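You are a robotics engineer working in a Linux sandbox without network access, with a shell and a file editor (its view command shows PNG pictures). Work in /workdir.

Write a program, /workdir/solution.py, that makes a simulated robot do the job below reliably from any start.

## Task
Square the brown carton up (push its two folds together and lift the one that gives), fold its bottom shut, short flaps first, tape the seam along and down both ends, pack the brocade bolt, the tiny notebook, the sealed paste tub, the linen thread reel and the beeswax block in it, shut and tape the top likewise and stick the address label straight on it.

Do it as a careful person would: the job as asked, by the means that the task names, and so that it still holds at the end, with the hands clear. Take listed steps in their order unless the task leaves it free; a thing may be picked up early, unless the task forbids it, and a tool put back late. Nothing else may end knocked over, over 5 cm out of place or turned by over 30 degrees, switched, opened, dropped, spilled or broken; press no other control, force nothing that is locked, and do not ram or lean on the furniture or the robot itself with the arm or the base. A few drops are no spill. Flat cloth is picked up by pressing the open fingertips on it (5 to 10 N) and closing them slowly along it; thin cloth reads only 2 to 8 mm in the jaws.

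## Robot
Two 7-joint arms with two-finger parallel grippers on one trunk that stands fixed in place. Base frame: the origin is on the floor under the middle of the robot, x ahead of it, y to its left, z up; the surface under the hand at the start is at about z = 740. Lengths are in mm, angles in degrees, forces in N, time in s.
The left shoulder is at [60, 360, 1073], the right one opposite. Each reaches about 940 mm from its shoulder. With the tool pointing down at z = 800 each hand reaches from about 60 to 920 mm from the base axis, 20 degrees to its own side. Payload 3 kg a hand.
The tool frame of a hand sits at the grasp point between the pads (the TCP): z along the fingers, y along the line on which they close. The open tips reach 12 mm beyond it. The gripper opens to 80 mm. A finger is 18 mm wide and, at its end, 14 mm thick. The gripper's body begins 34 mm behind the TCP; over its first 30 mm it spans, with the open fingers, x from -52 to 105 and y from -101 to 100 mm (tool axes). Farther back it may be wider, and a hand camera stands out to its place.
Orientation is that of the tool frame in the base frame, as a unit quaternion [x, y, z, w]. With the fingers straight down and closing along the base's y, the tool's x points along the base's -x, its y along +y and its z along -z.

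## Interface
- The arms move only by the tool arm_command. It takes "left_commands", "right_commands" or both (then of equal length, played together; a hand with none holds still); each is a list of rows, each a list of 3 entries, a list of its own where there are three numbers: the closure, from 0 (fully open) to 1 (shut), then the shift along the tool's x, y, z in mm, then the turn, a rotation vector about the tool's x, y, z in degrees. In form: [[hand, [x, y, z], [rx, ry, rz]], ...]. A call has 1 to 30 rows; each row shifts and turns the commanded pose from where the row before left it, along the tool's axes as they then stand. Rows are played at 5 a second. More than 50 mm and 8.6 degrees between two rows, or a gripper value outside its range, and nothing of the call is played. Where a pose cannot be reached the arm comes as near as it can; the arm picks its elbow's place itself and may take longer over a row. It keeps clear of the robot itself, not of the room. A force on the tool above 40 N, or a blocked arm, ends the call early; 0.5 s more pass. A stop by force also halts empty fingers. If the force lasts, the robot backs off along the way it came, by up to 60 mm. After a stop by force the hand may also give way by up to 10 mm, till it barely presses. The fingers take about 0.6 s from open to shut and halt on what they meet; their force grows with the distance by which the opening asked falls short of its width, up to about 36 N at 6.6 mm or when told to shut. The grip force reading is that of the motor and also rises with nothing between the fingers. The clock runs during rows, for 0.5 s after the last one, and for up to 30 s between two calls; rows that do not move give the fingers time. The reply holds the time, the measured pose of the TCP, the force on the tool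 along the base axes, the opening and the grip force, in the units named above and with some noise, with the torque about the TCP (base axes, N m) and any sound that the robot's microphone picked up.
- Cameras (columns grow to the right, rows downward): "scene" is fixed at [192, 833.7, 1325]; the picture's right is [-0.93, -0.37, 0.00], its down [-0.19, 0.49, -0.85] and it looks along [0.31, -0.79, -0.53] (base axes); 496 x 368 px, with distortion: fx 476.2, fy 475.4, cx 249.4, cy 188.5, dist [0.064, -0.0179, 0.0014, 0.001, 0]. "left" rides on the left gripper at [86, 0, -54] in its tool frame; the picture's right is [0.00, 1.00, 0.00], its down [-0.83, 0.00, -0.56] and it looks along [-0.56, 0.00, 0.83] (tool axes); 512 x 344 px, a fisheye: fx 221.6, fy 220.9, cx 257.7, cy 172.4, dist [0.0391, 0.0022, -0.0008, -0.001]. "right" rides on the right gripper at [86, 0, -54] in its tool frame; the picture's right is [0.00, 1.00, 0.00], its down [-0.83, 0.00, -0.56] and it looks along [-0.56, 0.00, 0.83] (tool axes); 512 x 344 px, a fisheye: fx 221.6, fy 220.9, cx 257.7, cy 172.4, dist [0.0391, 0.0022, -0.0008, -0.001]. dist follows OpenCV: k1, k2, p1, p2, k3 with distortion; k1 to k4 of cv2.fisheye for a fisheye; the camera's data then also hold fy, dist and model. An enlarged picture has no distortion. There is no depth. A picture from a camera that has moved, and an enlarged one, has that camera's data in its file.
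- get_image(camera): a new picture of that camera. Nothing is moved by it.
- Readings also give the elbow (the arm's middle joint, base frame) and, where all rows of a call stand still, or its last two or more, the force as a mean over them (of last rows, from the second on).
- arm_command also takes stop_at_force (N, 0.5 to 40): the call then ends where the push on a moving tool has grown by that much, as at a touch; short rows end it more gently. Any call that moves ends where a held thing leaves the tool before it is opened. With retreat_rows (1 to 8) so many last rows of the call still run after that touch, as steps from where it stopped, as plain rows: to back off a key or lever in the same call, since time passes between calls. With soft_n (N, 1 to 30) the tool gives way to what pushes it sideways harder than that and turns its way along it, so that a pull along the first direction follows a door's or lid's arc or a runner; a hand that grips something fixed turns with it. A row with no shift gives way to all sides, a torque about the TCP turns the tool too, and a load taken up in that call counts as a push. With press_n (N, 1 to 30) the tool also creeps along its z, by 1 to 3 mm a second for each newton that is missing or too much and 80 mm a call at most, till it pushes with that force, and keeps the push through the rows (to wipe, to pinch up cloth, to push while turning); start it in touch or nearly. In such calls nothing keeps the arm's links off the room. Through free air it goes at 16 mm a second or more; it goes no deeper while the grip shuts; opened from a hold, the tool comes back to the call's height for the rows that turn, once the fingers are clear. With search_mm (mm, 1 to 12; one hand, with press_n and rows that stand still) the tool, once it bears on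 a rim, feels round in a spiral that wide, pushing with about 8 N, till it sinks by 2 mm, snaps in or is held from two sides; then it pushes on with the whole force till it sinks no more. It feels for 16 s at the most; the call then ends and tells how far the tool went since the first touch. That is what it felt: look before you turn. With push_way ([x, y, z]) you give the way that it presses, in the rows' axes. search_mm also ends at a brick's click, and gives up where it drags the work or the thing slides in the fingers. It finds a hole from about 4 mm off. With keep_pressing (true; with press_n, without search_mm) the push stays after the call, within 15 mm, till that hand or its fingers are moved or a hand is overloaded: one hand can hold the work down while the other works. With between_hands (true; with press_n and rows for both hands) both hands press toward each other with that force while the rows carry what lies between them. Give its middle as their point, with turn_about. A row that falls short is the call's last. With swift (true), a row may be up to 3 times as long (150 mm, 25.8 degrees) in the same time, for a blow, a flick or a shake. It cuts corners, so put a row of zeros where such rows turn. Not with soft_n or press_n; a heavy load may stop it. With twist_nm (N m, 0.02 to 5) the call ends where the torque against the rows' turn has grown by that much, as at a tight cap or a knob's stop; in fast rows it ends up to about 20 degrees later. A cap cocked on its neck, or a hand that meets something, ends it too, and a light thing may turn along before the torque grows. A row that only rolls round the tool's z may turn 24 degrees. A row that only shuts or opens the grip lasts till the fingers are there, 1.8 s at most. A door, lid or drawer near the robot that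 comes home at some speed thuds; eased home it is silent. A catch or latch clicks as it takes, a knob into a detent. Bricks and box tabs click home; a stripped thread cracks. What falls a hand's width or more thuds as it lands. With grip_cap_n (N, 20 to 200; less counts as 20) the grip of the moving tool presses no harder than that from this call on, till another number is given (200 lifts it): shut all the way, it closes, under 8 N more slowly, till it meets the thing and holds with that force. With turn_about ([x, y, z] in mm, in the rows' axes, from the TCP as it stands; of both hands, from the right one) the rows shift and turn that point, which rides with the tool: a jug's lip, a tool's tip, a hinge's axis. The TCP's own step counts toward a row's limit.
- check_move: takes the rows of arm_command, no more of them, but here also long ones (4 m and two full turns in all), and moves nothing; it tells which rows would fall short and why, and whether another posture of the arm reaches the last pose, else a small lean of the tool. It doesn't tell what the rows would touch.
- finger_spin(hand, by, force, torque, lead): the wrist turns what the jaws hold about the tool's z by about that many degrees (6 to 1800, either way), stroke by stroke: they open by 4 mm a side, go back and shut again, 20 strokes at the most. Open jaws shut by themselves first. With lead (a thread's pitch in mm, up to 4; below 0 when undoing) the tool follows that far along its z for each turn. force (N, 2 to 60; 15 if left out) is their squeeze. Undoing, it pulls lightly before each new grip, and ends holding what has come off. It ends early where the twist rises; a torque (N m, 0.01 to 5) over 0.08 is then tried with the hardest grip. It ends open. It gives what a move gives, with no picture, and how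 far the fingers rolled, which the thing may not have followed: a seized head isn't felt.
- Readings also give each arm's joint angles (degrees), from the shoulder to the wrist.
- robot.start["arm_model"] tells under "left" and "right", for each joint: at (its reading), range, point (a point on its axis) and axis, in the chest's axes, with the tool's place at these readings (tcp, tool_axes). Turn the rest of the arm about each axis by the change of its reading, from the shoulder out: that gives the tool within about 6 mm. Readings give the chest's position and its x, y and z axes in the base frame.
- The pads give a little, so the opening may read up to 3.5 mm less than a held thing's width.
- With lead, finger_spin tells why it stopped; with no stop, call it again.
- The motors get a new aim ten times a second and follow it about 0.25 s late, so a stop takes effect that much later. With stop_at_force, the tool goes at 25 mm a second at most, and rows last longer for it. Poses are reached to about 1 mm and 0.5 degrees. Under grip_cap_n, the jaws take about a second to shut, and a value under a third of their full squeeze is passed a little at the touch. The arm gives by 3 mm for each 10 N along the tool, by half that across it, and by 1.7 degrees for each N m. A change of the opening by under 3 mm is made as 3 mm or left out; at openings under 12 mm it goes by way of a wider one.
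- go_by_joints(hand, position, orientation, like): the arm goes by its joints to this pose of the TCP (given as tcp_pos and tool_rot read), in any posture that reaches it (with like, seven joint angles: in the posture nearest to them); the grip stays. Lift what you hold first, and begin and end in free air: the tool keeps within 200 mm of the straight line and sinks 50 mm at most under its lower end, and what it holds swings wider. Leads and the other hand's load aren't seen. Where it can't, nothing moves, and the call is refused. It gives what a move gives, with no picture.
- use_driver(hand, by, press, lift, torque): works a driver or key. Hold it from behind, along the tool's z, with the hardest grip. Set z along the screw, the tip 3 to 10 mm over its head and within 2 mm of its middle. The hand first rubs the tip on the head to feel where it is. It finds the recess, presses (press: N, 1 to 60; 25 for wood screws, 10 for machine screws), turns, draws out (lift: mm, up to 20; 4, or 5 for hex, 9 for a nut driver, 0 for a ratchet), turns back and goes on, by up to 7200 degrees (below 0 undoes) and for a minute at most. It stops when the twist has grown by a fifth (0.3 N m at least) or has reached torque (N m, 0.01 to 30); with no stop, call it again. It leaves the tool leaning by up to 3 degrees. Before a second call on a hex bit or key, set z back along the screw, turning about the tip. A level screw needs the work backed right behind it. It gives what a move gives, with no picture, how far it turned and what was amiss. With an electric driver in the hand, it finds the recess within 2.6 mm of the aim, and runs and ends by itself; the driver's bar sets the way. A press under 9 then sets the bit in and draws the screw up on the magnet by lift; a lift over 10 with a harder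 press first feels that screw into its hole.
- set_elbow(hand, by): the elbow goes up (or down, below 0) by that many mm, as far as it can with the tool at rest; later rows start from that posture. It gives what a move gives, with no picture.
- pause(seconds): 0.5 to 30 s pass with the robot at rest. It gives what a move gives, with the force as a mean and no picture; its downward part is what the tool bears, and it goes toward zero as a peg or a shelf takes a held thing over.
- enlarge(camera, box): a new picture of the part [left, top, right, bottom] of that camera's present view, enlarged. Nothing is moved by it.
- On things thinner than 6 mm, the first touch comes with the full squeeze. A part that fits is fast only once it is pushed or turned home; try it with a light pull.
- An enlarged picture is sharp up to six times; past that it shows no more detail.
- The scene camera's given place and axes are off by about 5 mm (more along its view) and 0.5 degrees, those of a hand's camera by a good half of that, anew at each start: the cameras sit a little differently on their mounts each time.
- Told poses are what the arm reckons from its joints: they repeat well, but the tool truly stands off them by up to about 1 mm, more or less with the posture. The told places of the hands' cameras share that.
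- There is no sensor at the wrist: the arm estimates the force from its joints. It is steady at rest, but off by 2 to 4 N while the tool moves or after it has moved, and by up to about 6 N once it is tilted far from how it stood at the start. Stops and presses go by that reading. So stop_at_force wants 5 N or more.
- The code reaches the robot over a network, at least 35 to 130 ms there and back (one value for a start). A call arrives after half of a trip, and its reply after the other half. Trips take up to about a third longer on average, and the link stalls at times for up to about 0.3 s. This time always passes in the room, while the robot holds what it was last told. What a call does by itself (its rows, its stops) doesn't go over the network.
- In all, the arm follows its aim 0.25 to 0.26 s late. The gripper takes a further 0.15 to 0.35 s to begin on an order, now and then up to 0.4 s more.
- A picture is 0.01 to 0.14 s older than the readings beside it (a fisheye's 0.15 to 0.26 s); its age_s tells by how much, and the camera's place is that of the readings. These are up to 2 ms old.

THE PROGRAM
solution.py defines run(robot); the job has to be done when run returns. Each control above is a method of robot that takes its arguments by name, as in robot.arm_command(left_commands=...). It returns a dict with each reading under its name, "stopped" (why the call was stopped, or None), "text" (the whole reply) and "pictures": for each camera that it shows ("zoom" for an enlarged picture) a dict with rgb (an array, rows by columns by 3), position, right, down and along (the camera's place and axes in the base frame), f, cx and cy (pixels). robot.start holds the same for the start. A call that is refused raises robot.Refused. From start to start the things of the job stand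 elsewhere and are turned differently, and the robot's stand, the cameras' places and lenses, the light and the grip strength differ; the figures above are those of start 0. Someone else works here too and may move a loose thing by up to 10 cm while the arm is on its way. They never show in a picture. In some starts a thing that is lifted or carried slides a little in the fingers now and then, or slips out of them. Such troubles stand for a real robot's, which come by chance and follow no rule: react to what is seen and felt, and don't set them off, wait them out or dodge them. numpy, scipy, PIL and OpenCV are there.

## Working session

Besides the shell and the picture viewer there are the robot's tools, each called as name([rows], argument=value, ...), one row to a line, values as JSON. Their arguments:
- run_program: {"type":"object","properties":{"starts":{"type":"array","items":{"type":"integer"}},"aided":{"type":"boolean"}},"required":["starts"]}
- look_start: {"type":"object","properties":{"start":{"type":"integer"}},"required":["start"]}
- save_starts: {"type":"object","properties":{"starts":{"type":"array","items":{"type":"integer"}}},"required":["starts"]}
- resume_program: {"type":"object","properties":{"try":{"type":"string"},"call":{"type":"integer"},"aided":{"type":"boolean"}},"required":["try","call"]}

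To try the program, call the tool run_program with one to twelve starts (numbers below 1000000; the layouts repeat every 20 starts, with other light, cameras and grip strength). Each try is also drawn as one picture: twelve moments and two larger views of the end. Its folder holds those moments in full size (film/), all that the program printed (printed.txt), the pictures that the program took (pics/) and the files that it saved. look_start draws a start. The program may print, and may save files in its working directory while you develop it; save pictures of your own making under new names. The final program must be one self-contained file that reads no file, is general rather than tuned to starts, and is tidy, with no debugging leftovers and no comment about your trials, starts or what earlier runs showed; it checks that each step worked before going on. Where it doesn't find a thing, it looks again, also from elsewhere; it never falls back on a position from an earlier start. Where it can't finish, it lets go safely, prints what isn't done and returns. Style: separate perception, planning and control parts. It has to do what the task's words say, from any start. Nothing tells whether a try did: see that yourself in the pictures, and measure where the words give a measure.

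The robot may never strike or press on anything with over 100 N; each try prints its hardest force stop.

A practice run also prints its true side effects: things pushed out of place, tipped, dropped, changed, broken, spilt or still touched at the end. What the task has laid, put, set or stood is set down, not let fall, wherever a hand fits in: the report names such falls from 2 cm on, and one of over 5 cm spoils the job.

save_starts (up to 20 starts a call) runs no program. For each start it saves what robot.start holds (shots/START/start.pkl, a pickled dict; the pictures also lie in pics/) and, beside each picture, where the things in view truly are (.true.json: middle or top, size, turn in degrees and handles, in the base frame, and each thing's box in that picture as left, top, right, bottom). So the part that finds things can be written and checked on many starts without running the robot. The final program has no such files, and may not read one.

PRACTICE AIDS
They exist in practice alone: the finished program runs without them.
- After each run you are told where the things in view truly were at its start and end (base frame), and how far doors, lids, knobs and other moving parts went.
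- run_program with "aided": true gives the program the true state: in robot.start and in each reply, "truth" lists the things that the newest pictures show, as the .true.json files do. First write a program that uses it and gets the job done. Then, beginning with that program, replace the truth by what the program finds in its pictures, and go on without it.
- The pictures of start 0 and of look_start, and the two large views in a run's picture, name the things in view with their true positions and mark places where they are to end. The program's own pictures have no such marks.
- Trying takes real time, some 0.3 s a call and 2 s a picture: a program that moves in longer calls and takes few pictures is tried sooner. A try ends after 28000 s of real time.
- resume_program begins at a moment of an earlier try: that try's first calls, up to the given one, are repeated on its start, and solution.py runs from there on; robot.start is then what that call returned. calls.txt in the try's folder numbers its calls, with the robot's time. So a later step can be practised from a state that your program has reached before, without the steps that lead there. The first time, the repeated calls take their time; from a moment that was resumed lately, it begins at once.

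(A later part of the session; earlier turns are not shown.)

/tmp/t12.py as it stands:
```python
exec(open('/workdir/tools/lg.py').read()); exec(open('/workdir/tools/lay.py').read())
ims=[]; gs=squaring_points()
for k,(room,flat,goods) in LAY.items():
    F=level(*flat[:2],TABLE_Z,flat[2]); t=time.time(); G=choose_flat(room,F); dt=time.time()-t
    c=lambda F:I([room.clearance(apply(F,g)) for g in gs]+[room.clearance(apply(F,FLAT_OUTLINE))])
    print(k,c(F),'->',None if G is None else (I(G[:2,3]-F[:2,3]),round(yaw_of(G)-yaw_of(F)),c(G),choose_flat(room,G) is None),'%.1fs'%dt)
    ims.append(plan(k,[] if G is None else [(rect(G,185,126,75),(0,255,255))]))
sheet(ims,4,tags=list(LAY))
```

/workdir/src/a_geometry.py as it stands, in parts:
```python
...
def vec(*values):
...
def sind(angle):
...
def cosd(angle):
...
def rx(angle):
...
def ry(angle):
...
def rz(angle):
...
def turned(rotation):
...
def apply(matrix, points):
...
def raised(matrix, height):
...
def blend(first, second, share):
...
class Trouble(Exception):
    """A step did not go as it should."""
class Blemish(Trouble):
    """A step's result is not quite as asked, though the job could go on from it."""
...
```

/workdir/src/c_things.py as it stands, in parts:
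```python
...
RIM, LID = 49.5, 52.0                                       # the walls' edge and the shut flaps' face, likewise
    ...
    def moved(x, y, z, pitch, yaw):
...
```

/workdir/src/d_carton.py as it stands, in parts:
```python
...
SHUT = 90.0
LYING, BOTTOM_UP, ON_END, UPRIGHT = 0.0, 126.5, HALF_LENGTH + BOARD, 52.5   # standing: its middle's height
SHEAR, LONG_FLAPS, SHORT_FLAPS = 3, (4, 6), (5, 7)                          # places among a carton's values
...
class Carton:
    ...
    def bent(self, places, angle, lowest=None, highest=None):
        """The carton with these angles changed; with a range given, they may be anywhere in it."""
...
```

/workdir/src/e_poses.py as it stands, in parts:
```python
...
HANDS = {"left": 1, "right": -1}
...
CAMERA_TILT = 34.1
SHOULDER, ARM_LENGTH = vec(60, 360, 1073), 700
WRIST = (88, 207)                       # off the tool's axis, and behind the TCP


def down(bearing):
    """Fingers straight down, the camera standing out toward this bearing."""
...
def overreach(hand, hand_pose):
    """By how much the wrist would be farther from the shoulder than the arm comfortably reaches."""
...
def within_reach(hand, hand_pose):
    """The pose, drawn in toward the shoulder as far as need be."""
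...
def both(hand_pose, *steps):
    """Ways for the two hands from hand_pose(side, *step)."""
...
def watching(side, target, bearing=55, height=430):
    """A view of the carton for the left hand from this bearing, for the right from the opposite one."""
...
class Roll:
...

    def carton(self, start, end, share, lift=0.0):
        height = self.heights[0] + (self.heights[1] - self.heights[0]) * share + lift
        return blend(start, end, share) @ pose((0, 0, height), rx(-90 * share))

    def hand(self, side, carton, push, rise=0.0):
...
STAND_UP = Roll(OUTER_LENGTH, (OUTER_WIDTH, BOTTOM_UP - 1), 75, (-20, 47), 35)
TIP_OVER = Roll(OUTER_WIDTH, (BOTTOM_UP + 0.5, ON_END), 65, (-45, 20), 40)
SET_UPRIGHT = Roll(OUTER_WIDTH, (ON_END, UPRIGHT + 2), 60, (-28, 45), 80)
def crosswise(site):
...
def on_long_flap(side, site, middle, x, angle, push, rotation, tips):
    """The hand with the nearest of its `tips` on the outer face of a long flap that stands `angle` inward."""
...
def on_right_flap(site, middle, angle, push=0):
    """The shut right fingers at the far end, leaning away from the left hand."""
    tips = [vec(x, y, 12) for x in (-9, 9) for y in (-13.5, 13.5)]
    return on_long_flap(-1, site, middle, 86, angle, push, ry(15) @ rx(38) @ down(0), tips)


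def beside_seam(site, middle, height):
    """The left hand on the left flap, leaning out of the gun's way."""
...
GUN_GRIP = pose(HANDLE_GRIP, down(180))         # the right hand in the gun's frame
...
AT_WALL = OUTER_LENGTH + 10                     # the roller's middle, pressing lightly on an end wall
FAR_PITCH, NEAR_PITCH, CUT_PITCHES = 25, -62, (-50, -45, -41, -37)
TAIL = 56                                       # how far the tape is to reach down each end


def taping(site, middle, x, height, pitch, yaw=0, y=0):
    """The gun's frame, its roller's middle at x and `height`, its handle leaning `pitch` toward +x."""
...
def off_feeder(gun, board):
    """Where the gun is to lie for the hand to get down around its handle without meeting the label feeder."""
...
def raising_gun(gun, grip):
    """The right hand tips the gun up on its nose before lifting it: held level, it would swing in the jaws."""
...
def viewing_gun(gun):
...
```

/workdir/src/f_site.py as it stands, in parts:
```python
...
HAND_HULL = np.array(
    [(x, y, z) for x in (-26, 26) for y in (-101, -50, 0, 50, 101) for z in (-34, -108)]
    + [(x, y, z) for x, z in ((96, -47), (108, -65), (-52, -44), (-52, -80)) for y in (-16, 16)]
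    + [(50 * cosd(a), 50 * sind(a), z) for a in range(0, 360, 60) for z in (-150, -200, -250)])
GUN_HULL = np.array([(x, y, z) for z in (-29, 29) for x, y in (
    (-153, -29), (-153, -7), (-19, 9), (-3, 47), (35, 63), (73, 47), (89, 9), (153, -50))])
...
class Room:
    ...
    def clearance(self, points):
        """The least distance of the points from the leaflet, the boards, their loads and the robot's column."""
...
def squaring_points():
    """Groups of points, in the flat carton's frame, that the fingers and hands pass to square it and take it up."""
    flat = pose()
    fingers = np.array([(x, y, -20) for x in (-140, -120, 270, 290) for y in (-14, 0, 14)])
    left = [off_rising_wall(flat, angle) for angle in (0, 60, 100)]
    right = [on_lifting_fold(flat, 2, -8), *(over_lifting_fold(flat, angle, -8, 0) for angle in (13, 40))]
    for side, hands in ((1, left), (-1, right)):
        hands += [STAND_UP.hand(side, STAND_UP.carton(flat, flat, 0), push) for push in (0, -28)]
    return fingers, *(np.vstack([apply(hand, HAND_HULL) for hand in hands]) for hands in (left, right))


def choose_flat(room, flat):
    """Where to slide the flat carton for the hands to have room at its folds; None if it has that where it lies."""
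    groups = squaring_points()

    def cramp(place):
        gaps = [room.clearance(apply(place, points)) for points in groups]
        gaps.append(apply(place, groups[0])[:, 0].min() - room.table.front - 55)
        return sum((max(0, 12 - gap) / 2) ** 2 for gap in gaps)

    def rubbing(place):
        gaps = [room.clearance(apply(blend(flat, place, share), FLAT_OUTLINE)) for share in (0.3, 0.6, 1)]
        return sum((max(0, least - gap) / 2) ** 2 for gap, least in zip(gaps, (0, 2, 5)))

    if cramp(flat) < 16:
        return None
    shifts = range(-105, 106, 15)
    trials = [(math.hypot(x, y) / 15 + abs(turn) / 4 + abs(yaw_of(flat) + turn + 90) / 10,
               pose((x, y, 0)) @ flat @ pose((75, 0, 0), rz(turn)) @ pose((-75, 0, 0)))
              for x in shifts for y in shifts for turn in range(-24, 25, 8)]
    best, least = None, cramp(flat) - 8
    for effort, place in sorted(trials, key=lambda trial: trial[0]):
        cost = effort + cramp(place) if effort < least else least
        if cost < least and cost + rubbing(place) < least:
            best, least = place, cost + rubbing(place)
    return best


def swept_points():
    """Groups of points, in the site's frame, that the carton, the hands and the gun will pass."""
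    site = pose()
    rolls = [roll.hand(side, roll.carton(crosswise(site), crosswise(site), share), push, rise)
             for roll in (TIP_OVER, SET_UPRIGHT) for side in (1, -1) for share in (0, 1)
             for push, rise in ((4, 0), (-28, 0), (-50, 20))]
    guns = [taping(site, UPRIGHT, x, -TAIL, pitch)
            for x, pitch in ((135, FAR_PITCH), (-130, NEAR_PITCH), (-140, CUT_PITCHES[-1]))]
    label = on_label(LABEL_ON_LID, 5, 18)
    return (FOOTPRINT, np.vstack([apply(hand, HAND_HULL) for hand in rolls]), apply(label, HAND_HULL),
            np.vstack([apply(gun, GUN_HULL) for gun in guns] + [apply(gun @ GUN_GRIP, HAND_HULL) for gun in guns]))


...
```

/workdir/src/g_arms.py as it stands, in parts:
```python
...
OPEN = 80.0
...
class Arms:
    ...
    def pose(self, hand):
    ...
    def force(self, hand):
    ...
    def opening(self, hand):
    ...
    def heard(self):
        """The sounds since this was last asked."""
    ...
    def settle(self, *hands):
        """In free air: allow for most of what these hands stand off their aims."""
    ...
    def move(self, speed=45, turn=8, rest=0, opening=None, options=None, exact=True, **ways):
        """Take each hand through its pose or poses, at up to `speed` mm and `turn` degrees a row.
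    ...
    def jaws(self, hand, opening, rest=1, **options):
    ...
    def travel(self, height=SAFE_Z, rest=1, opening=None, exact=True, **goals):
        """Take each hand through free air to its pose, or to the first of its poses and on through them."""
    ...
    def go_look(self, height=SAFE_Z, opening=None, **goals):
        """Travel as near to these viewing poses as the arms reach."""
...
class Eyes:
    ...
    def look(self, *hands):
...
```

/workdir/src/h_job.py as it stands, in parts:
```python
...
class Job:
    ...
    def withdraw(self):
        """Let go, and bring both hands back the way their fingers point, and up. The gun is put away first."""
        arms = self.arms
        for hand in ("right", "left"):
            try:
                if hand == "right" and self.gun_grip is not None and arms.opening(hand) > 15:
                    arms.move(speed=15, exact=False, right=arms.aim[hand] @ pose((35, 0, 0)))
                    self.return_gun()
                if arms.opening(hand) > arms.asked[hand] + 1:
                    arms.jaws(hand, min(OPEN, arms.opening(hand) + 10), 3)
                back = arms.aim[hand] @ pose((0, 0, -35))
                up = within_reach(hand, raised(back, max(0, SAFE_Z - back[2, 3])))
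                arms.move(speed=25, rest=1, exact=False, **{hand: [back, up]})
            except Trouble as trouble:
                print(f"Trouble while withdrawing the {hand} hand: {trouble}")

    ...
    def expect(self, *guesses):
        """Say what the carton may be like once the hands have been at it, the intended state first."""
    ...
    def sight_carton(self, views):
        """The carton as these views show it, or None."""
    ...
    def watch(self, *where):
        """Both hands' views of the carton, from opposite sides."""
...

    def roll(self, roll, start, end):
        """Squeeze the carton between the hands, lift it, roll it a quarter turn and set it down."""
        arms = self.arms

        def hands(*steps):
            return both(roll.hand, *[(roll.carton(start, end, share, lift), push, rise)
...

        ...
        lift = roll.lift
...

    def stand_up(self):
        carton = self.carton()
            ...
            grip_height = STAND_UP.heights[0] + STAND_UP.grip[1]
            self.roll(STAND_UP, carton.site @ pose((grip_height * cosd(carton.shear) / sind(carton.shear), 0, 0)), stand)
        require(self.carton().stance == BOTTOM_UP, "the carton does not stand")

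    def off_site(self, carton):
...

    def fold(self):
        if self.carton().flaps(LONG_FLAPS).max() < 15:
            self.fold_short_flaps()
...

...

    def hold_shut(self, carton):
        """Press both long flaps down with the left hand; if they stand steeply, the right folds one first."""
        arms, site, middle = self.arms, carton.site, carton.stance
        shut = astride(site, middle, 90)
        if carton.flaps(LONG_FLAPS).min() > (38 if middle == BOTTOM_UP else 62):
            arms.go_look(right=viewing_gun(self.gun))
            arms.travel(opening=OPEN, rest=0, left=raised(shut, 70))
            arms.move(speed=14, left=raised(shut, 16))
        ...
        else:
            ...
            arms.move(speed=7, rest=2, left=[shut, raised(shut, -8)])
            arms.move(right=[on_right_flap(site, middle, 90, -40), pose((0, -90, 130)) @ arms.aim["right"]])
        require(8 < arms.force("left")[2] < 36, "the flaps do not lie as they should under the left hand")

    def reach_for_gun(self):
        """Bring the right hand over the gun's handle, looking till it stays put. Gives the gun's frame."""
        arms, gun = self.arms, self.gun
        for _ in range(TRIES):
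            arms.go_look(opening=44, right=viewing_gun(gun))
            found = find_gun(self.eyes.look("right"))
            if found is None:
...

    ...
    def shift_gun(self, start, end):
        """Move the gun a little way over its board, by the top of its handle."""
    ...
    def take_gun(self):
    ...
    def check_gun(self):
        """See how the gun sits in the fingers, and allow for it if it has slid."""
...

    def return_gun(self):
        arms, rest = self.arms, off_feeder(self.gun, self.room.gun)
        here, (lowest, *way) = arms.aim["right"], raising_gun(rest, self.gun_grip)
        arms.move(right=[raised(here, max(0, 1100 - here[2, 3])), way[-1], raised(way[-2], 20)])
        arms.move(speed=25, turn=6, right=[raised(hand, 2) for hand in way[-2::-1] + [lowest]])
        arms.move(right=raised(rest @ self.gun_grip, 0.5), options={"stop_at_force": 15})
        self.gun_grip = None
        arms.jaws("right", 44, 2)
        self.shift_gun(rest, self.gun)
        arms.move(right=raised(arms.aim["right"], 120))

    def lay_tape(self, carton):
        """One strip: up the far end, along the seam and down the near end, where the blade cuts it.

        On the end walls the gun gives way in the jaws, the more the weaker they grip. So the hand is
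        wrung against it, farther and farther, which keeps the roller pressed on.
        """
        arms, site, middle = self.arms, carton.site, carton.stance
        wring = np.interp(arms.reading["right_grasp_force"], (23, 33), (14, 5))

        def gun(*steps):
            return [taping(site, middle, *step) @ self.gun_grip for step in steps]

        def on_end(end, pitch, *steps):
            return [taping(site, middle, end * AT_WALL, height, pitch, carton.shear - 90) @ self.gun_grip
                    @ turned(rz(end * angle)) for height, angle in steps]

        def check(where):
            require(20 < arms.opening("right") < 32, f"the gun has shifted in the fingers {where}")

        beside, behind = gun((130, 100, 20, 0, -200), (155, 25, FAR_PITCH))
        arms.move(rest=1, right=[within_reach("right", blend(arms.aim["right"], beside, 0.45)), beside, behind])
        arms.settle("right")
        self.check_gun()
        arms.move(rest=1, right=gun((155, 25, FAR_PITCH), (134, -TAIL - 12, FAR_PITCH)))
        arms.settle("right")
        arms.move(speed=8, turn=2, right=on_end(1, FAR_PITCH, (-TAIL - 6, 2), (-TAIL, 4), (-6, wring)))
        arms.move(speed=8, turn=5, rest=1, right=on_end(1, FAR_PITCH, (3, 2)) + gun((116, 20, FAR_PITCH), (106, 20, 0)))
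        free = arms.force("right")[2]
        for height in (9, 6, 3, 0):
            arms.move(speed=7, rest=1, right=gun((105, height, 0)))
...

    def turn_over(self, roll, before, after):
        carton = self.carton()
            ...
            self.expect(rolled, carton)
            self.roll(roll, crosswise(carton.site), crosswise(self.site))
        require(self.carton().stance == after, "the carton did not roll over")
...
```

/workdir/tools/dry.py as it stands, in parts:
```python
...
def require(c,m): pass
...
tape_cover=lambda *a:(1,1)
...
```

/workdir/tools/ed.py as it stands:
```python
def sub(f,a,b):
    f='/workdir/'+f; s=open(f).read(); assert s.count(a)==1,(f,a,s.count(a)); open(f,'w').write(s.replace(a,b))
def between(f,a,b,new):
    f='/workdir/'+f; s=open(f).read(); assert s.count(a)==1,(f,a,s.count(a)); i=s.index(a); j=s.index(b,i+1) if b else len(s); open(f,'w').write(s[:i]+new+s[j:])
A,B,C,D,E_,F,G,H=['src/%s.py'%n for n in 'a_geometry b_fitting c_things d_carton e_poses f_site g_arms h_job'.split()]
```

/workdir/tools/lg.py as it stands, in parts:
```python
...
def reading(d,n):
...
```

```bash
cd /workdir; cat > /tmp/e.py <<'E'
exec(open('/workdir/tools/ed.py').read())
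sub(F,'''    groups = squaring_points()

    def cramp(place):
        gaps = [room.clearance(apply(place, points)) for points in groups]
        gaps.append(apply(place, groups[0])[:, 0].min() - room.table.front - 55)
''','''    groups = squaring_points()
    innermost = STAND_UP.hand(1, STAND_UP.carton(pose(), 0), -50, 100)

    def cramp(place):
        gaps = [room.clearance(apply(place, points)) for points in groups]
        gaps.append(apply(place, groups[0])[:, 0].min() - room.table.front - 55)
        gaps.append((overreach("left", place @ innermost) + FOLDED_ARM) / 2)
''')
sub(F,'STAND_UP.carton(flat, flat, 0)','STAND_UP.carton(flat, 0)')
sub(F,'roll.carton(crosswise(site), crosswise(site), share)','roll.carton(crosswise(site), share)')
sub(F,'''def swept_points():''','''def gun_points(gun):
    return np.vstack([apply(gun, GUN_HULL), apply(gun @ GUN_GRIP, HAND_HULL)])


def choose_far_pitch(room, site, middle, grip_force):
    """The gun's lean at the far end. A weak grip presses the roller on better at a steep one, if there is room."""
    def fits(pitch):
        guns = [taping(site, middle, *step, pitch) for step in BEHIND_CARTON]
        return all(overreach("right", gun @ GUN_GRIP) < 0 and room.clearance(gun_points(gun)) > 15 for gun in guns)

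    steepest = np.interp(grip_force, (25, 33), (41, FAR_PITCH))
    return next(filter(fits, np.arange(steepest, FAR_PITCH, -4)), FAR_PITCH)


def swept_points():''')
sub(F,'''            np.vstack([apply(gun, GUN_HULL) for gun in guns] + [apply(gun @ GUN_GRIP, HAND_HULL) for gun in guns]))''','''            np.vstack([gun_points(gun) for gun in guns]))''')
sub(E_,'''SHOULDER, ARM_LENGTH = vec(60, 360, 1073), 700
''','''SHOULDER, ARM_LENGTH = vec(60, 360, 1073), 700
FOLDED_ARM = 530                        # by how much the elbow can shorten that
''')
sub(E_,'''    def carton(self, start, end, share, lift=0.0):
        height = self.heights[0] + (self.heights[1] - self.heights[0]) * share + lift
        return blend(start, end, share) @ pose((0, 0, height), rx(-90 * share))
''','''    def carton(self, place, share, lift=0.0):
        height = self.heights[0] + (self.heights[1] - self.heights[0]) * share + lift
        return place @ pose((0, 0, height), rx(-90 * share))

    def way(self, start, end):
        """The carton's place, share of the turn and lift, from where it is taken up to where it is set down."""
        steps = ((0, 0), (0, self.lift / 2), (0.3, self.lift), (0.7, 0.9 * self.lift), (1, 20), (1, 0))
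        return [(blend(start, end, share), share, lift) for share, lift in steps]
''')
sub(E_,'''TAIL = 56                                       # how far the tape is to reach down each end
''','''TAIL = 56                                       # how far the tape is to reach down each end
BEHIND_CARTON = ((155, 25), (134, -TAIL - 12))  # the roller's way to the tape's beginning
''')
sub(E_,'''    """The shut right fingers at the far end, leaning away from the left hand."""
    tips = [vec(x, y, 12) for x in (-9, 9) for y in (-13.5, 13.5)]
    return on_long_flap(-1, site, middle, 86, angle, push, ry(15) @ rx(38) @ down(0), tips)''','''    """The shut right fingers, which begin in the flap's middle and make way for the left hand as it goes down."""
    tips = [vec(x, y, 12) for x in (-9, 9) for y in (-13.5, 13.5)]
    x = np.interp(angle, (55, 88), (5, 86))
    return on_long_flap(-1, site, middle, x, angle, push, ry(15) @ rx(38) @ down(0), tips)''')
between(H,'    def roll(self, roll, start, end):','    def stand_up(self):','''    def carry(self, roll, way):
        """Squeeze the carton between the hands, take it along the way and let it go."""
        arms, first, last = self.arms, way[0], way[-1]

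        def hands(*steps):
            return both(roll.hand, *[(roll.carton(*at), push, rise) for at, push, rise in steps])

        arms.travel(opening=30, rest=0, **both(roll.beside, (first[0],)))
        arms.move(rest=1, **hands((first, -50, 100), (first, -28, 0)))
        arms.move(speed=10, rest=2, **hands((first, 4, 0)))
        arms.move(speed=30, turn=7, **hands(*[(at, 4, 0) for at in way[1:-1]]))
        arms.move(speed=20, rest=1, **hands((last, 4, 0)))
        away = hands((last, -15, 0), (last, -50, 20), (last, -70, 130))
        arms.move(**{hand: away[hand] + [roll.beside(side, last[0])] for hand, side in HANDS.items()})

''')
sub(H,'''            self.roll(STAND_UP, carton.site @ pose((grip_height * cosd(carton.shear) / sind(carton.shear), 0, 0)), stand)''','''            start = carton.site @ pose((grip_height * cosd(carton.shear) / sind(carton.shear), 0, 0))
            self.carry(STAND_UP, STAND_UP.way(start, stand))''')
sub(H,'''            self.roll(roll, crosswise(carton.site), crosswise(self.site))''','''            self.carry(roll, roll.way(crosswise(carton.site), crosswise(self.site)))''')
sub(H,'''    def fold(self):
''','''    def slide_onto_site(self):
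        """Slide the standing carton back between both hands, if it has been moved off its site."""
        carton = self.carton()
        if self.off_site(carton):
            roll, share = (TIP_OVER, 0) if carton.stance == BOTTOM_UP else (SET_UPRIGHT, 1)
            self.expect(carton.moved(self.site), carton)
            self.carry(roll, [(crosswise(blend(carton.site, self.site, part)), share, 0) for part in (0, 0.7, 1)])

    def fold(self):
''')
sub(H,'''    def hold_shut(self, carton):
        """Press both long flaps down with the left hand; if they stand steeply, the right folds one first."""
''','''    def hold_shut(self, carton):
        """Press both long flaps down with the left hand, and see where that has left the carton.

        If they stand steeply, the right hand folds one first.
        """
''')
sub(H,'''            arms.go_look(right=viewing_gun(self.gun))
            arms.travel(opening=OPEN, rest=0, left=raised(shut, 70))''','''            arms.go_look(right=watching(-1, carton.middle, 110))
            arms.travel(opening=OPEN, rest=0, left=raised(shut, 70))''')
sub(H,'''            arms.move(right=[on_right_flap(site, middle, 90, -40), pose((0, -90, 130)) @ arms.aim["right"]])
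        require(8 < arms.force("left")[2] < 36, "the flaps do not lie as they should under the left hand")
''','''            arms.move(right=[on_right_flap(site, middle, 90, -40), pose((0, -90, 130)) @ arms.aim["right"]])
            arms.go_look(right=watching(-1, carton.middle, 110))
        require(8 < arms.force("left")[2] < 36, "the flaps do not lie as they should under the left hand")
        shut = carton.bent(LONG_FLAPS, SHUT)
        self.expect(shut)
        held = self.sight_carton(self.eyes.look("right")) or shut
        self.expect(held.bent(LONG_FLAPS, SHUT, 0, 90))
        return held
''')
between(H,'    def return_gun(self):','    def turn_over(self','''    def return_gun(self):
        arms, rest = self.arms, off_feeder(self.gun, self.room.gun)
        here, (lowest, *way) = arms.aim["right"], raising_gun(rest, self.gun_grip)
        arms.move(exact=False, right=within_reach("right", raised(here, max(0, 1100 - here[2, 3]))))
        arms.move(right=[way[-1], raised(way[-2], 20)])
        arms.move(speed=25, turn=6, right=[raised(hand, 2) for hand in way[-2::-1] + [lowest]])
        arms.move(right=raised(rest @ self.gun_grip, 0.5), options={"stop_at_force": 15})
        self.gun_grip = None
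        arms.jaws("right", 44, 2)
        self.shift_gun(rest, self.gun)
        arms.move(right=raised(arms.aim["right"], 120))

    def lay_tape(self, carton):
        """One strip: up the far end, along the seam and down the near end, where the blade cuts it.

        On the end walls the gun gives way in the jaws, the more the weaker they grip. So the hand is
        wrung against it, farther and farther, which keeps the roller pressed on.
        """
        arms, site, middle = self.arms, carton.site, carton.stance
        grip_force = arms.reading["right_grasp_force"]
        far_pitch = choose_far_pitch(self.room, site, middle, grip_force)
        far_wring = np.interp(grip_force, (23, 33), (np.interp(far_pitch, (FAR_PITCH, 41), (14, 9)), 5))
        near_wring = np.interp(grip_force, (23, 33), (9, 5))

        def gun(*steps):
            return [taping(site, middle, *step) @ self.gun_grip for step in steps]

        def on_end(end, pitch, *steps):
            return [taping(site, middle, end * AT_WALL, height, pitch, carton.shear - 90) @ self.gun_grip
                    @ turned(rz(end * angle)) for height, angle in steps]

        def check(where):
            require(20 < arms.opening("right") < 32, f"the gun has shifted in the fingers {where}")

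        beside, behind = gun((130, 100, 20, 0, -200), (*BEHIND_CARTON[0], far_pitch))
        arms.move(rest=1, right=[within_reach("right", blend(arms.aim["right"], beside, 0.45)), beside, behind])
        arms.settle("right")
        self.check_gun()
        arms.move(rest=1, right=gun(*[(*step, far_pitch) for step in BEHIND_CARTON]))
        arms.settle("right")
        arms.move(speed=8, turn=2, right=on_end(1, far_pitch, (-TAIL - 6, 2), (-TAIL, 4), (-6, far_wring)))
        arms.move(speed=8, turn=5, rest=1, right=on_end(1, far_pitch, (3, 2)) + gun((116, 20, far_pitch), (106, 20, 0)))
        free = arms.force("right")[2]
        for height in (9, 6, 3, 0):
            arms.move(speed=7, rest=1, right=gun((105, height, 0)))
            if arms.force("right")[2] > free + 7:
                break
        arms.move(speed=8, rest=1, right=gun((80, height, 0)))
        check("at the far end")
        arms.move(left=[raised(arms.aim["left"], 68), pose(site[:3, 1] * 60) @ beside_seam(site, middle, 70),
                        beside_seam(site, middle, 10)])
        arms.move(speed=8, rest=1, left=beside_seam(site, middle, -9))
        arms.move(speed=15, rest=1, right=gun((50, height + 1, -12), (-110, height + 1, -12)))
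        check("along the seam")
        arms.move(speed=10, turn=7, rest=1, right=gun((-116, height + 10, -20), (-124, height + 10, NEAR_PITCH),
                                                      (-134, 8, NEAR_PITCH), (-133, -6, NEAR_PITCH)))
        arms.move(speed=8, turn=2, right=on_end(-1, NEAR_PITCH, (-17, 4), (-TAIL - 2, near_wring)))
        check("at the near end")
        arms.heard()
        for pitch in CUT_PITCHES:
            arms.move(speed=6, rest=1, right=on_end(-1, pitch, (-TAIL - 2, near_wring)))
            if "snap" in arms.heard():
                break
        arms.move(speed=8, right=gun((-140, -TAIL - 2, pitch)))
        arms.move(right=gun((-145, 50, -20), (0, 100, 0, 0, -250)))

    def tape(self):
        if self.holds_gun():
            self.return_gun()
        self.slide_onto_site()
        carton = self.carton()
        self.expect(carton.bent(LONG_FLAPS, SHUT, 0, 90))
        carton = self.hold_shut(carton)
        self.take_gun()
        self.lay_tape(carton)
        self.arms.move(left=pose((0, 30, 100)) @ self.arms.aim["left"])
        self.return_gun()
        self.expect(carton.bent(LONG_FLAPS, SHUT))
        views = self.watch(25, carton.stance + LID + 200)
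        seam, tails = tape_cover(views, self.seen) if self.seen else (0, 0)
        if seam < 0.7:
            self.expect(carton.bent(LONG_FLAPS, SHUT, 0, 90))
            raise Trouble("the tape does not hold the flaps down")
        if seam < 1 or tails < 1:
            raise Blemish("the tape has a gap or a short end")

''')
sub(H,'''                if hand == "right" and self.gun_grip is not None and arms.opening(hand) > 15:''','''                if hand == "right" and self.holds_gun():''')
sub(H,'''    def reach_for_gun(self):''','''    def holds_gun(self):
        return self.gun_grip is not None and self.arms.asked["right"] == 0 and self.arms.opening("right") > 15

    def reach_for_gun(self):''')
E
python3 /tmp/e.py && python3 /tmp/t12.py && python3 tools/dry20.py; cat tools/dry.py
```

```text
0 17 17 5 43 -> None 0.0s
1 20 13 -11 1 -> ('-48 5', 16, '53 12 10 5', True) 0.3s
2 24 14 28 29 -> None 0.0s
3 5 14 -9 26 -> ('-45 15', 0, '21 16 13 43', True) 0.0s
4 -23 5 -11 7 -> ('-60 30', 0, '7 4 20 -9', True) 0.7s
5 30 4 13 3 -> ('-24 -21', 8, '36 18 12 9', True) 0.1s
6 -7 16 -11 -3 -> ('-55 31', 8, '22 16 12 32', True) 0.1s
7 -19 10 -11 -2 -> ('-60 30', 0, '10 16 18 27', True) 0.1s
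8 0 5 14 16 -> ('-30 15', 0, '8 11 21 26', True) 0.2s
9 -16 8 0 0 -> ('-50 31', -8, '9 5 21 0', True) 0.7s
10 50 34 8 34 -> ('10 33', -8, '71 17 12 51', True) 0.0s
11 35 16 32 44 -> None 0.0s
12 -4 15 -11 18 -> ('-45 30', 0, '21 8 24 8', True) 0.2s
13 19 5 24 23 -> None 0.0s
14 19 4 47 6 -> ('-74 11', 24, '18 16 26 25', True) 0.2s
15 -5 18 19 21 -> ('20 16', 8, '14 11 22 35', True) 0.0s
16 1 12 -11 19 -> ('25 18', -8, '8 11 10 26', True) 0.3s
17 22 17 -9 35 -> ('6 3', -16, '28 16 11 34', True) 0.1s
18 44 21 26 53 -> None 0.0s
19 10 21 -5 26 -> ('-15 15', 0, '24 17 13 40', True) 0.0s
0: 
1: 
2: [2 hull -1 r 539 -50 882] 
3: 
4: [7 hull -1 l 548 99 817] 
5: 
6: 
7: 
8: 
9: [5 reach 20 r 680 -289 1045] [7 hull -3 l 664 146 817] [15 reach 19 r 682 -289 1030] 
10: 
11: 
12: [7 hull -1 l 476 155 817] 
13: 
14: 
15: 
16: 
17: 
18: 
19: 
"""kinematic dry run of the control code with faked perception"""
import sys,pickle,glob,traceback
exec(''.join(open(f).read() for f in sorted(glob.glob('/workdir/src/*.py'))))
n=sys.argv[1] if len(sys.argv)>1 else '100'
d=pickle.load(open('/workdir/runs/051_start%s/views.pkl'%n,'rb')); tr=d['truth']
class Fake:
    class Refused(Exception): pass
    def __init__(s):
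        s.start=d['start']; s.P={h:pose(s.start[h+'_tcp_pos'],Rotation.from_quat(s.start[h+'_tool_rot']).as_matrix()) for h in HANDS}; s.o=dict.fromkeys(HANDS,80.); s.t=0; s.n=0; s.np=0; s.k={h:[v['pic'] for v in d['log'] if v['hand']==h] for h in HANDS}; s.trace=[]
    def rep(s,**k):
        s.n+=1; r=dict(text='heard: rip',stopped=None,clock=s.t,**k)
        for h in HANDS: r.update({h+'_tcp_pos':s.P[h][:3,3],h+'_tool_rot':Rotation.from_matrix(s.P[h][:3,:3]).as_quat(),h+'_force':[0,0,15.],h+'_torque':[0,0,0.],h+'_opening':s.o[h],h+'_grasp_force':0,h+'_joint angles':[0]*7})
        return r
    def arm_command(s,left_commands=None,right_commands=None,**k):
        if left_commands and right_commands: assert len(left_commands)==len(right_commands)
        for h,rows in (('left',left_commands),('right',right_commands)):
            for c,p,w in rows or []:
                assert 0<=c<=1 and norm(p)<=50 and norm(w)<=8.6 and len(rows)<=30,(c,p,w)
                s.P[h]=s.P[h]@pose(p,from_rotvec(w)); s.o[h]=80*(1-c)
        s.t+=.2*len(left_commands or right_commands)+.6; return s.rep()
    def pause(s,seconds): s.t+=seconds; return s.rep()
    def check_move(s,**k): return dict(s.rep(),text='every row is in reach')
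    def get_image(s,camera): s.np+=1; L=s.k[camera]; return s.rep(pictures={camera:L.pop(0) if len(L)>1 else L[0]})
    def __getattr__(s,name): return lambda **k: s.rep()
def require(c,m): pass
def follow_carton(v,g,h=(),**k): return Carton(g[0].stance,g[0].values),Fit(None,1,200)
def tframe(t,dy=0): return level(*t['centre'],t['yaw']+dy)
find_good=lambda v,g,*a,**k: tframe(tr[g.name],0 if g is WAX else 90)
find_gun=lambda *a,**k: tframe(tr['red tape gun'])
tape_cover=lambda *a:(1,1)
find_label=lambda v,near,*a,**k: near
follow_handle=lambda v,g: g
r=Fake(); job=Job(r)
for name,step in job.steps():
    step(); print('%-28s t=%.0f calls %d pics %d'%(name,r.t,r.n,r.np),{h:round(b) for h,b in job.arms.bearing.items()})
print(job.site[:2,3],yaw_of(job.site))
```

```bash
cd /workdir; cat src/c_things.py
```

```text
# =============================================================================
# Perception: the things of the job
# =============================================================================

HALF_LENGTH, HALF_WIDTH, HALF_HEIGHT = 110.0, 75.0, 50.5    # the carton inside
BOARD, FLAP = 3.0, 75.0                                     # its card's thickness, its flaps' length
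LONG_HINGE, SHORT_HINGE = 51.5, 47.5                        # the flaps' hinges, from the walls' middle
RIM, LID = 49.5, 52.0                                       # the walls' edge and the shut flaps' face, likewise
OUTER_LENGTH, OUTER_WIDTH = HALF_LENGTH + BOARD, HALF_WIDTH + BOARD


def card_like(rgb):
    return likeness(rgb, -0.1, 0.225, 0.045, 0.055)


def carton_parts(frame, shear, bottom, top):
    """The carton's walls and flaps. `frame` is at its middle, x along its length, z toward its top.

    `shear` is the angle between the wall at -y and the end walls. `bottom` and `top` each hold the
    angles, inward from straight, of the flaps at -y, +x, +y and -x.
    """
    run = vec(cosd(shear), sind(shear), 0) * HALF_WIDTH
    length = vec(HALF_LENGTH, 0, 0)
    parts = []
    for i, (middle, yaw) in enumerate(((-run, 0), (length, shear), (run, 180), (-length, shear + 180))):
        half, hinge = (HALF_WIDTH, SHORT_HINGE) if i % 2 else (HALF_LENGTH, LONG_HINGE)
        wall = frame @ pose(middle, rz(yaw))
        parts.append((block(-half, half, -BOARD, 0, -HALF_HEIGHT, HALF_HEIGHT), wall))
        flap = block(BOARD - half, half - BOARD, -BOARD / 2, BOARD / 2, 0, FLAP)
        parts.append((flap, wall @ pose((0, -BOARD / 2, hinge), rx(-top[i]))))
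        parts.append((flap, wall @ pose((0, -BOARD / 2, -hinge), ry(180) @ rx(-bottom[i]))))
    return parts


def lying_carton(values):
    """The carton as a tube on its front wall, from that wall's x, y and yaw and the shear angle."""
    x, y, yaw, shear = values[:4]
    middle = pose((x, y, TABLE_Z), rz(yaw)) @ pose((HALF_WIDTH * cosd(shear), 0, BOARD + HALF_WIDTH * sind(shear)))
    return carton_parts(middle @ turned(rx(90)), shear, np.zeros(4), np.zeros(4))


def find_flat_carton(views):
    """Fit of lying_carton to the flat carton, wherever it lies, or None."""
    top = TopView(views, TABLE_Z + 8, cell=4.0)
    x, y, yaw, score = top.scan(card_like(top.rgb), oblong(185, 125, 75), 290, np.arange(-150, -29, 3), 16, 1)[0]
    if score < 0.3:
        return None
    return fit(views, lying_carton, (x, y, yaw, 2), (20, 20, 10, 0), (8, 5, 3, 2), brown=True)


def trim_cameras(views, hands, carton):
    """Where each hand's camera truly sits on its mount, from several views of the flat carton."""
    names = sorted(set(hands))

    def trims(values):
        return {name: pose(values[4 + 6 * i:7 + 6 * i], from_rotvec(values[7 + 6 * i:10 + 6 * i]))
                for i, name in enumerate(names)}

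    def cameras(values):
        trim = trims(values)
        return [view.told @ trim[hand] for view, hand in zip(views, hands)]

    found = fit(views, lying_carton, [*carton] + [0] * 6 * len(names),
                [20, 20, 10, 0] + [3, 3, 3, 0.4, 0.4, 0.4] * len(names), (8, 5, 3, 2, 2, 1.5),
                brown=True, cameras=cameras)
    return trims(found.values), replace(found, values=found.values[:4])


BOARD_Z = TABLE_Z + 6                   # top of the boards that the goods and the gun lie on
GUN_Z = 775.0                           # middle of the gun as it lies
LABEL_Z = 821.0                         # the label on its feeder
LABEL_HALF = (50.0, 38.0)
GUN_SHAPES = ((block(-153, -23, -29, -7, -15, 15), pose()),
              (drum(53.5, -24, 24), pose((35, 9, 0))),
              (drum(12, -26, 26), pose((141, -50.5, 0))))
HANDLE_OUTLINE = block(-153, -16, -29, -7, 0, 11, 2.0)      # its edges are rounded
HANDLE_GRIP = vec(-32, -18, 0)


def level(x, y, z, yaw):
    return pose((x, y, z), rz(yaw))


def gun_parts(frame):
    return [(shape, frame @ place) for shape, place in GUN_SHAPES]


def gun_like(rgb):
    return np.clip((-greenness(rgb) - 0.22) * 10, 0, 1)


def find_gun(views, middle=(650, -330), reach=(400, 380)):
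    """The frame of the tape gun as it lies (x from its handle to its roller), or None."""
    top = TopView(views, GUN_Z + 20, middle, reach)
    core, handle = disc(37, 35, 9), oblong(65, 11, -88, -18)
    x, y, yaw, score = top.scan(gun_like(top.rgb), lambda a, b: np.minimum(core(a, b), handle(a, b)), 160,
                                np.arange(-180, 180, 4))[0]
    found = fit(views, lambda v: gun_parts(level(*v)), (x, y, GUN_Z, yaw), (10, 10, 0, 6), (6, 4, 3, 2, 2))
    return level(*found.values) if score > 0.25 and found.support > 0.4 else None


def follow_handle(views, gun):
    """The gun's frame from a close view of its handle, or None. The place along the handle is not told."""
    def moved(x, y, z, pitch, yaw):
        return gun @ pose(HANDLE_GRIP + (x, y, z), from_rotvec((0, pitch, yaw))) @ pose(-HANDLE_GRIP)

    def parts(values):
        return [(HANDLE_OUTLINE, moved(*values))]

    reds = [view.showing(gun_like) for view in views]
    rough = max((fit(reds, parts, (0, 0, sunk, pitch, 0), (0, 5, 15, 20, 5), (20, 10, 5))
                 for sunk, pitch in ((0, 0), (-6, 0), (-4, 12), (-4, -12))), key=lambda trial: trial.support)
    found = fit(views, parts, rough.values, (12, 5, 15, 20, 5), (10, 7, 4, 3))
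    return moved(0, *found.values[1:]) if found.support > 0.6 else None


def label_parts(frame):
    return [(block(-LABEL_HALF[0], LABEL_HALF[0], -LABEL_HALF[1], LABEL_HALF[1], -0.2, 0.2, 5.0), frame)]


def whiteness(rgb):
    return np.log(rgb.min(-1) + 10)


def find_label(views, near, reach=170):
    """The frame of the label (x along its length) in the plane of the frame `near`, or None."""
    height, yaw = near[2, 3], yaw_of(near)
    top = TopView(views, height, near[:2, 3], (reach, reach), 2.0)
    x, y, yaw, score = top.scan(whiteness(top.rgb), oblong(*LABEL_HALF), 64, yaw + np.arange(-45, 46, 3), 6, 1)[0]
    found = fit(views, lambda v: label_parts(level(*v)), (x, y, height, yaw), (8, 8, 0, 5), (5, 3, 2, 2))
    return level(*found.values) if score > 0.3 and found.support > 0.6 else None


@dataclass(frozen=True)
class Good:
    name: str
    size: tuple         # along its x (the longer side), y and z, as it lies
    shape: Prism        # the part of it that has a clear outline from above
    look: object        # colours -> values that are about 1 on this good's top and 0 around it
    least: float        # the merit below which a match is taken for something else

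    @property
    def round(self):
        return self.size[0] == self.size[1]

    def parts(self, frame):
        return [(self.shape, frame)]


def bolt_like(rgb):
    return np.clip(-np.log(rgb[..., 2] / 100 + 0.05) - 0.4, 0, 1) * (brownness(rgb) > -0.03)


def notebook_like(rgb):
    return np.clip(-brownness(rgb) / 0.12 - 0.2, 0, 1)


def tub_like(rgb):
    return np.clip(np.log(rgb[..., 1] / 100 + 0.1), -0.3, 0.8) * (brownness(rgb) < 0.11) + np.clip(
        (greenness(rgb) - 0.08) * 10, 0, 1)


def reel_like(rgb):
    return np.clip(np.log(rgb[..., 0] / 100 + 0.1) + 1, 0, 2) * likeness(rgb, -0.09, 0.21, 0.1, 0.11)


def wax_like(rgb):
    return np.clip((brownness(rgb) - 0.25) * 10, 0, 1) * (greenness(rgb) > -0.22)


BOLT = Good("brocade bolt", (150, 46, 24), block(-74, 74, -22.5, 22.5, -4, 5, 4.0), bolt_like, 0.2)
NOTEBOOK = Good("tiny notebook", (78, 54, 18), block(-38.5, 38.5, -26.5, 26.5, -9, 9, 4.0), notebook_like, 0.35)
TUB = Good("sealed paste tub", (48, 48, 38), drum(19.5, 18.5, 19, 3.0), tub_like, 0.3)
REEL = Good("linen thread reel", (36, 36, 38), drum(18, 17.5, 19, 3.0), reel_like, 0.37)
WAX = Good("beeswax block", (50, 34, 20), block(-24.5, 24.5, -16.5, 16.5, 9, 9.5, 4.0), wax_like, 0.35)


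def find_good(views, good, middle, reach, others=()):
    """The frame at the middle of a good that lies within `reach` of `middle`, or None."""
    length, width, height = good.size
    views = [view.evened(vec(*middle, BOARD_Z)) for view in views]
    top = TopView(views, BOARD_Z + height, middle, reach, 2.0)
    outline = disc(length / 2) if good.round else oblong(length / 2, width / 2)
    yaws = [0] if good.round else np.arange(-90, 90, 4)
    feature = top.morph(good.look(top.rgb) * top.seen, cv2.MORPH_CLOSE, 0 if good is REEL else 13)
    feature = top.morph(feature, cv2.MORPH_TOPHAT, width / 2 + 12)
    best, merit = None, good.least
    for x, y, yaw, score in top.scan(feature, outline, math.hypot(length, width) / 2, yaws, 7, 5):
        if score < 0.3 or any(norm(other[:2, 3] - (x, y)) < 28 for other in others):
            continue
        found = fit(views, lambda v: good.parts(level(*v)), (x, y, BOARD_Z + height / 2, yaw),
                    (6, 6, 0, 0 if good.round else 8), (5, 4, 3, 2, 2))
        if score * found.support ** 2 > merit:
            best, merit = level(*found.values), score * found.support ** 2
    return best


def find_goods(views, board):
    """The frames of the goods on and around their board, by name; the plainest are looked for first."""
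    frames = {}
    for good in (NOTEBOOK, WAX, TUB, BOLT, REEL):
        frame = find_good(views, good, board[:2, 3], (250, 250), frames.values())
        if frame is not None:
            frames[good.name] = frame
    return frames


@dataclass
class Table:
    front: float        # x of its front edge
    across: np.ndarray  # values of y, and for each the x at which the leaflet or the wall begins
    back: np.ndarray

    def open_to(self, y):
        return np.interp(y, self.across, self.back)


def find_table(views):
    top = TopView(views, TABLE_Z, (700, 0), (540, 480))
    green = top.morph(top.seen & (greenness(top.rgb) > 0.027), cv2.MORPH_OPEN, 10) > 0
    if green.any(0).mean() < 0.6:
        return None
    x, y = top.points[:, 0, 0], top.points[0, :, 1]
    front = float(np.percentile(x[green.argmax(0)][green.any(0)], 30))
    back = np.where(green, x[:, None], 0).max(0)
    back = np.where(back > front + 380, back, x[-1])
    return Table(front, y, minimum_filter1d(median_filter(back, 15), 15))


GOODS_BOARD_HALF = (170.0, 110.0)


def find_goods_board(views):
    """The frame on top of the goods' board, with x along its length, or None."""
    top = TopView(views, BOARD_Z, (650, 350), (420, 360), 4.0)
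    wood = np.clip((0.02 - greenness(top.rgb)) * 14, 0, 1) * (1 - card_like(top.rgb))
    x, y, yaw, score = top.scan(wood, oblong(*GOODS_BOARD_HALF), 205, np.arange(-90, 90, 3), 12)[0]
    half_x, half_y = GOODS_BOARD_HALF
    found = fit(views, lambda v: [(block(-half_x, half_x, -half_y, half_y, -6, 0), level(*v))],
                (x, y, BOARD_Z, yaw), (10, 10, 0, 5), (5, 3, 2), brown=True)
    return level(*found.values) if score > 0.25 else None
```

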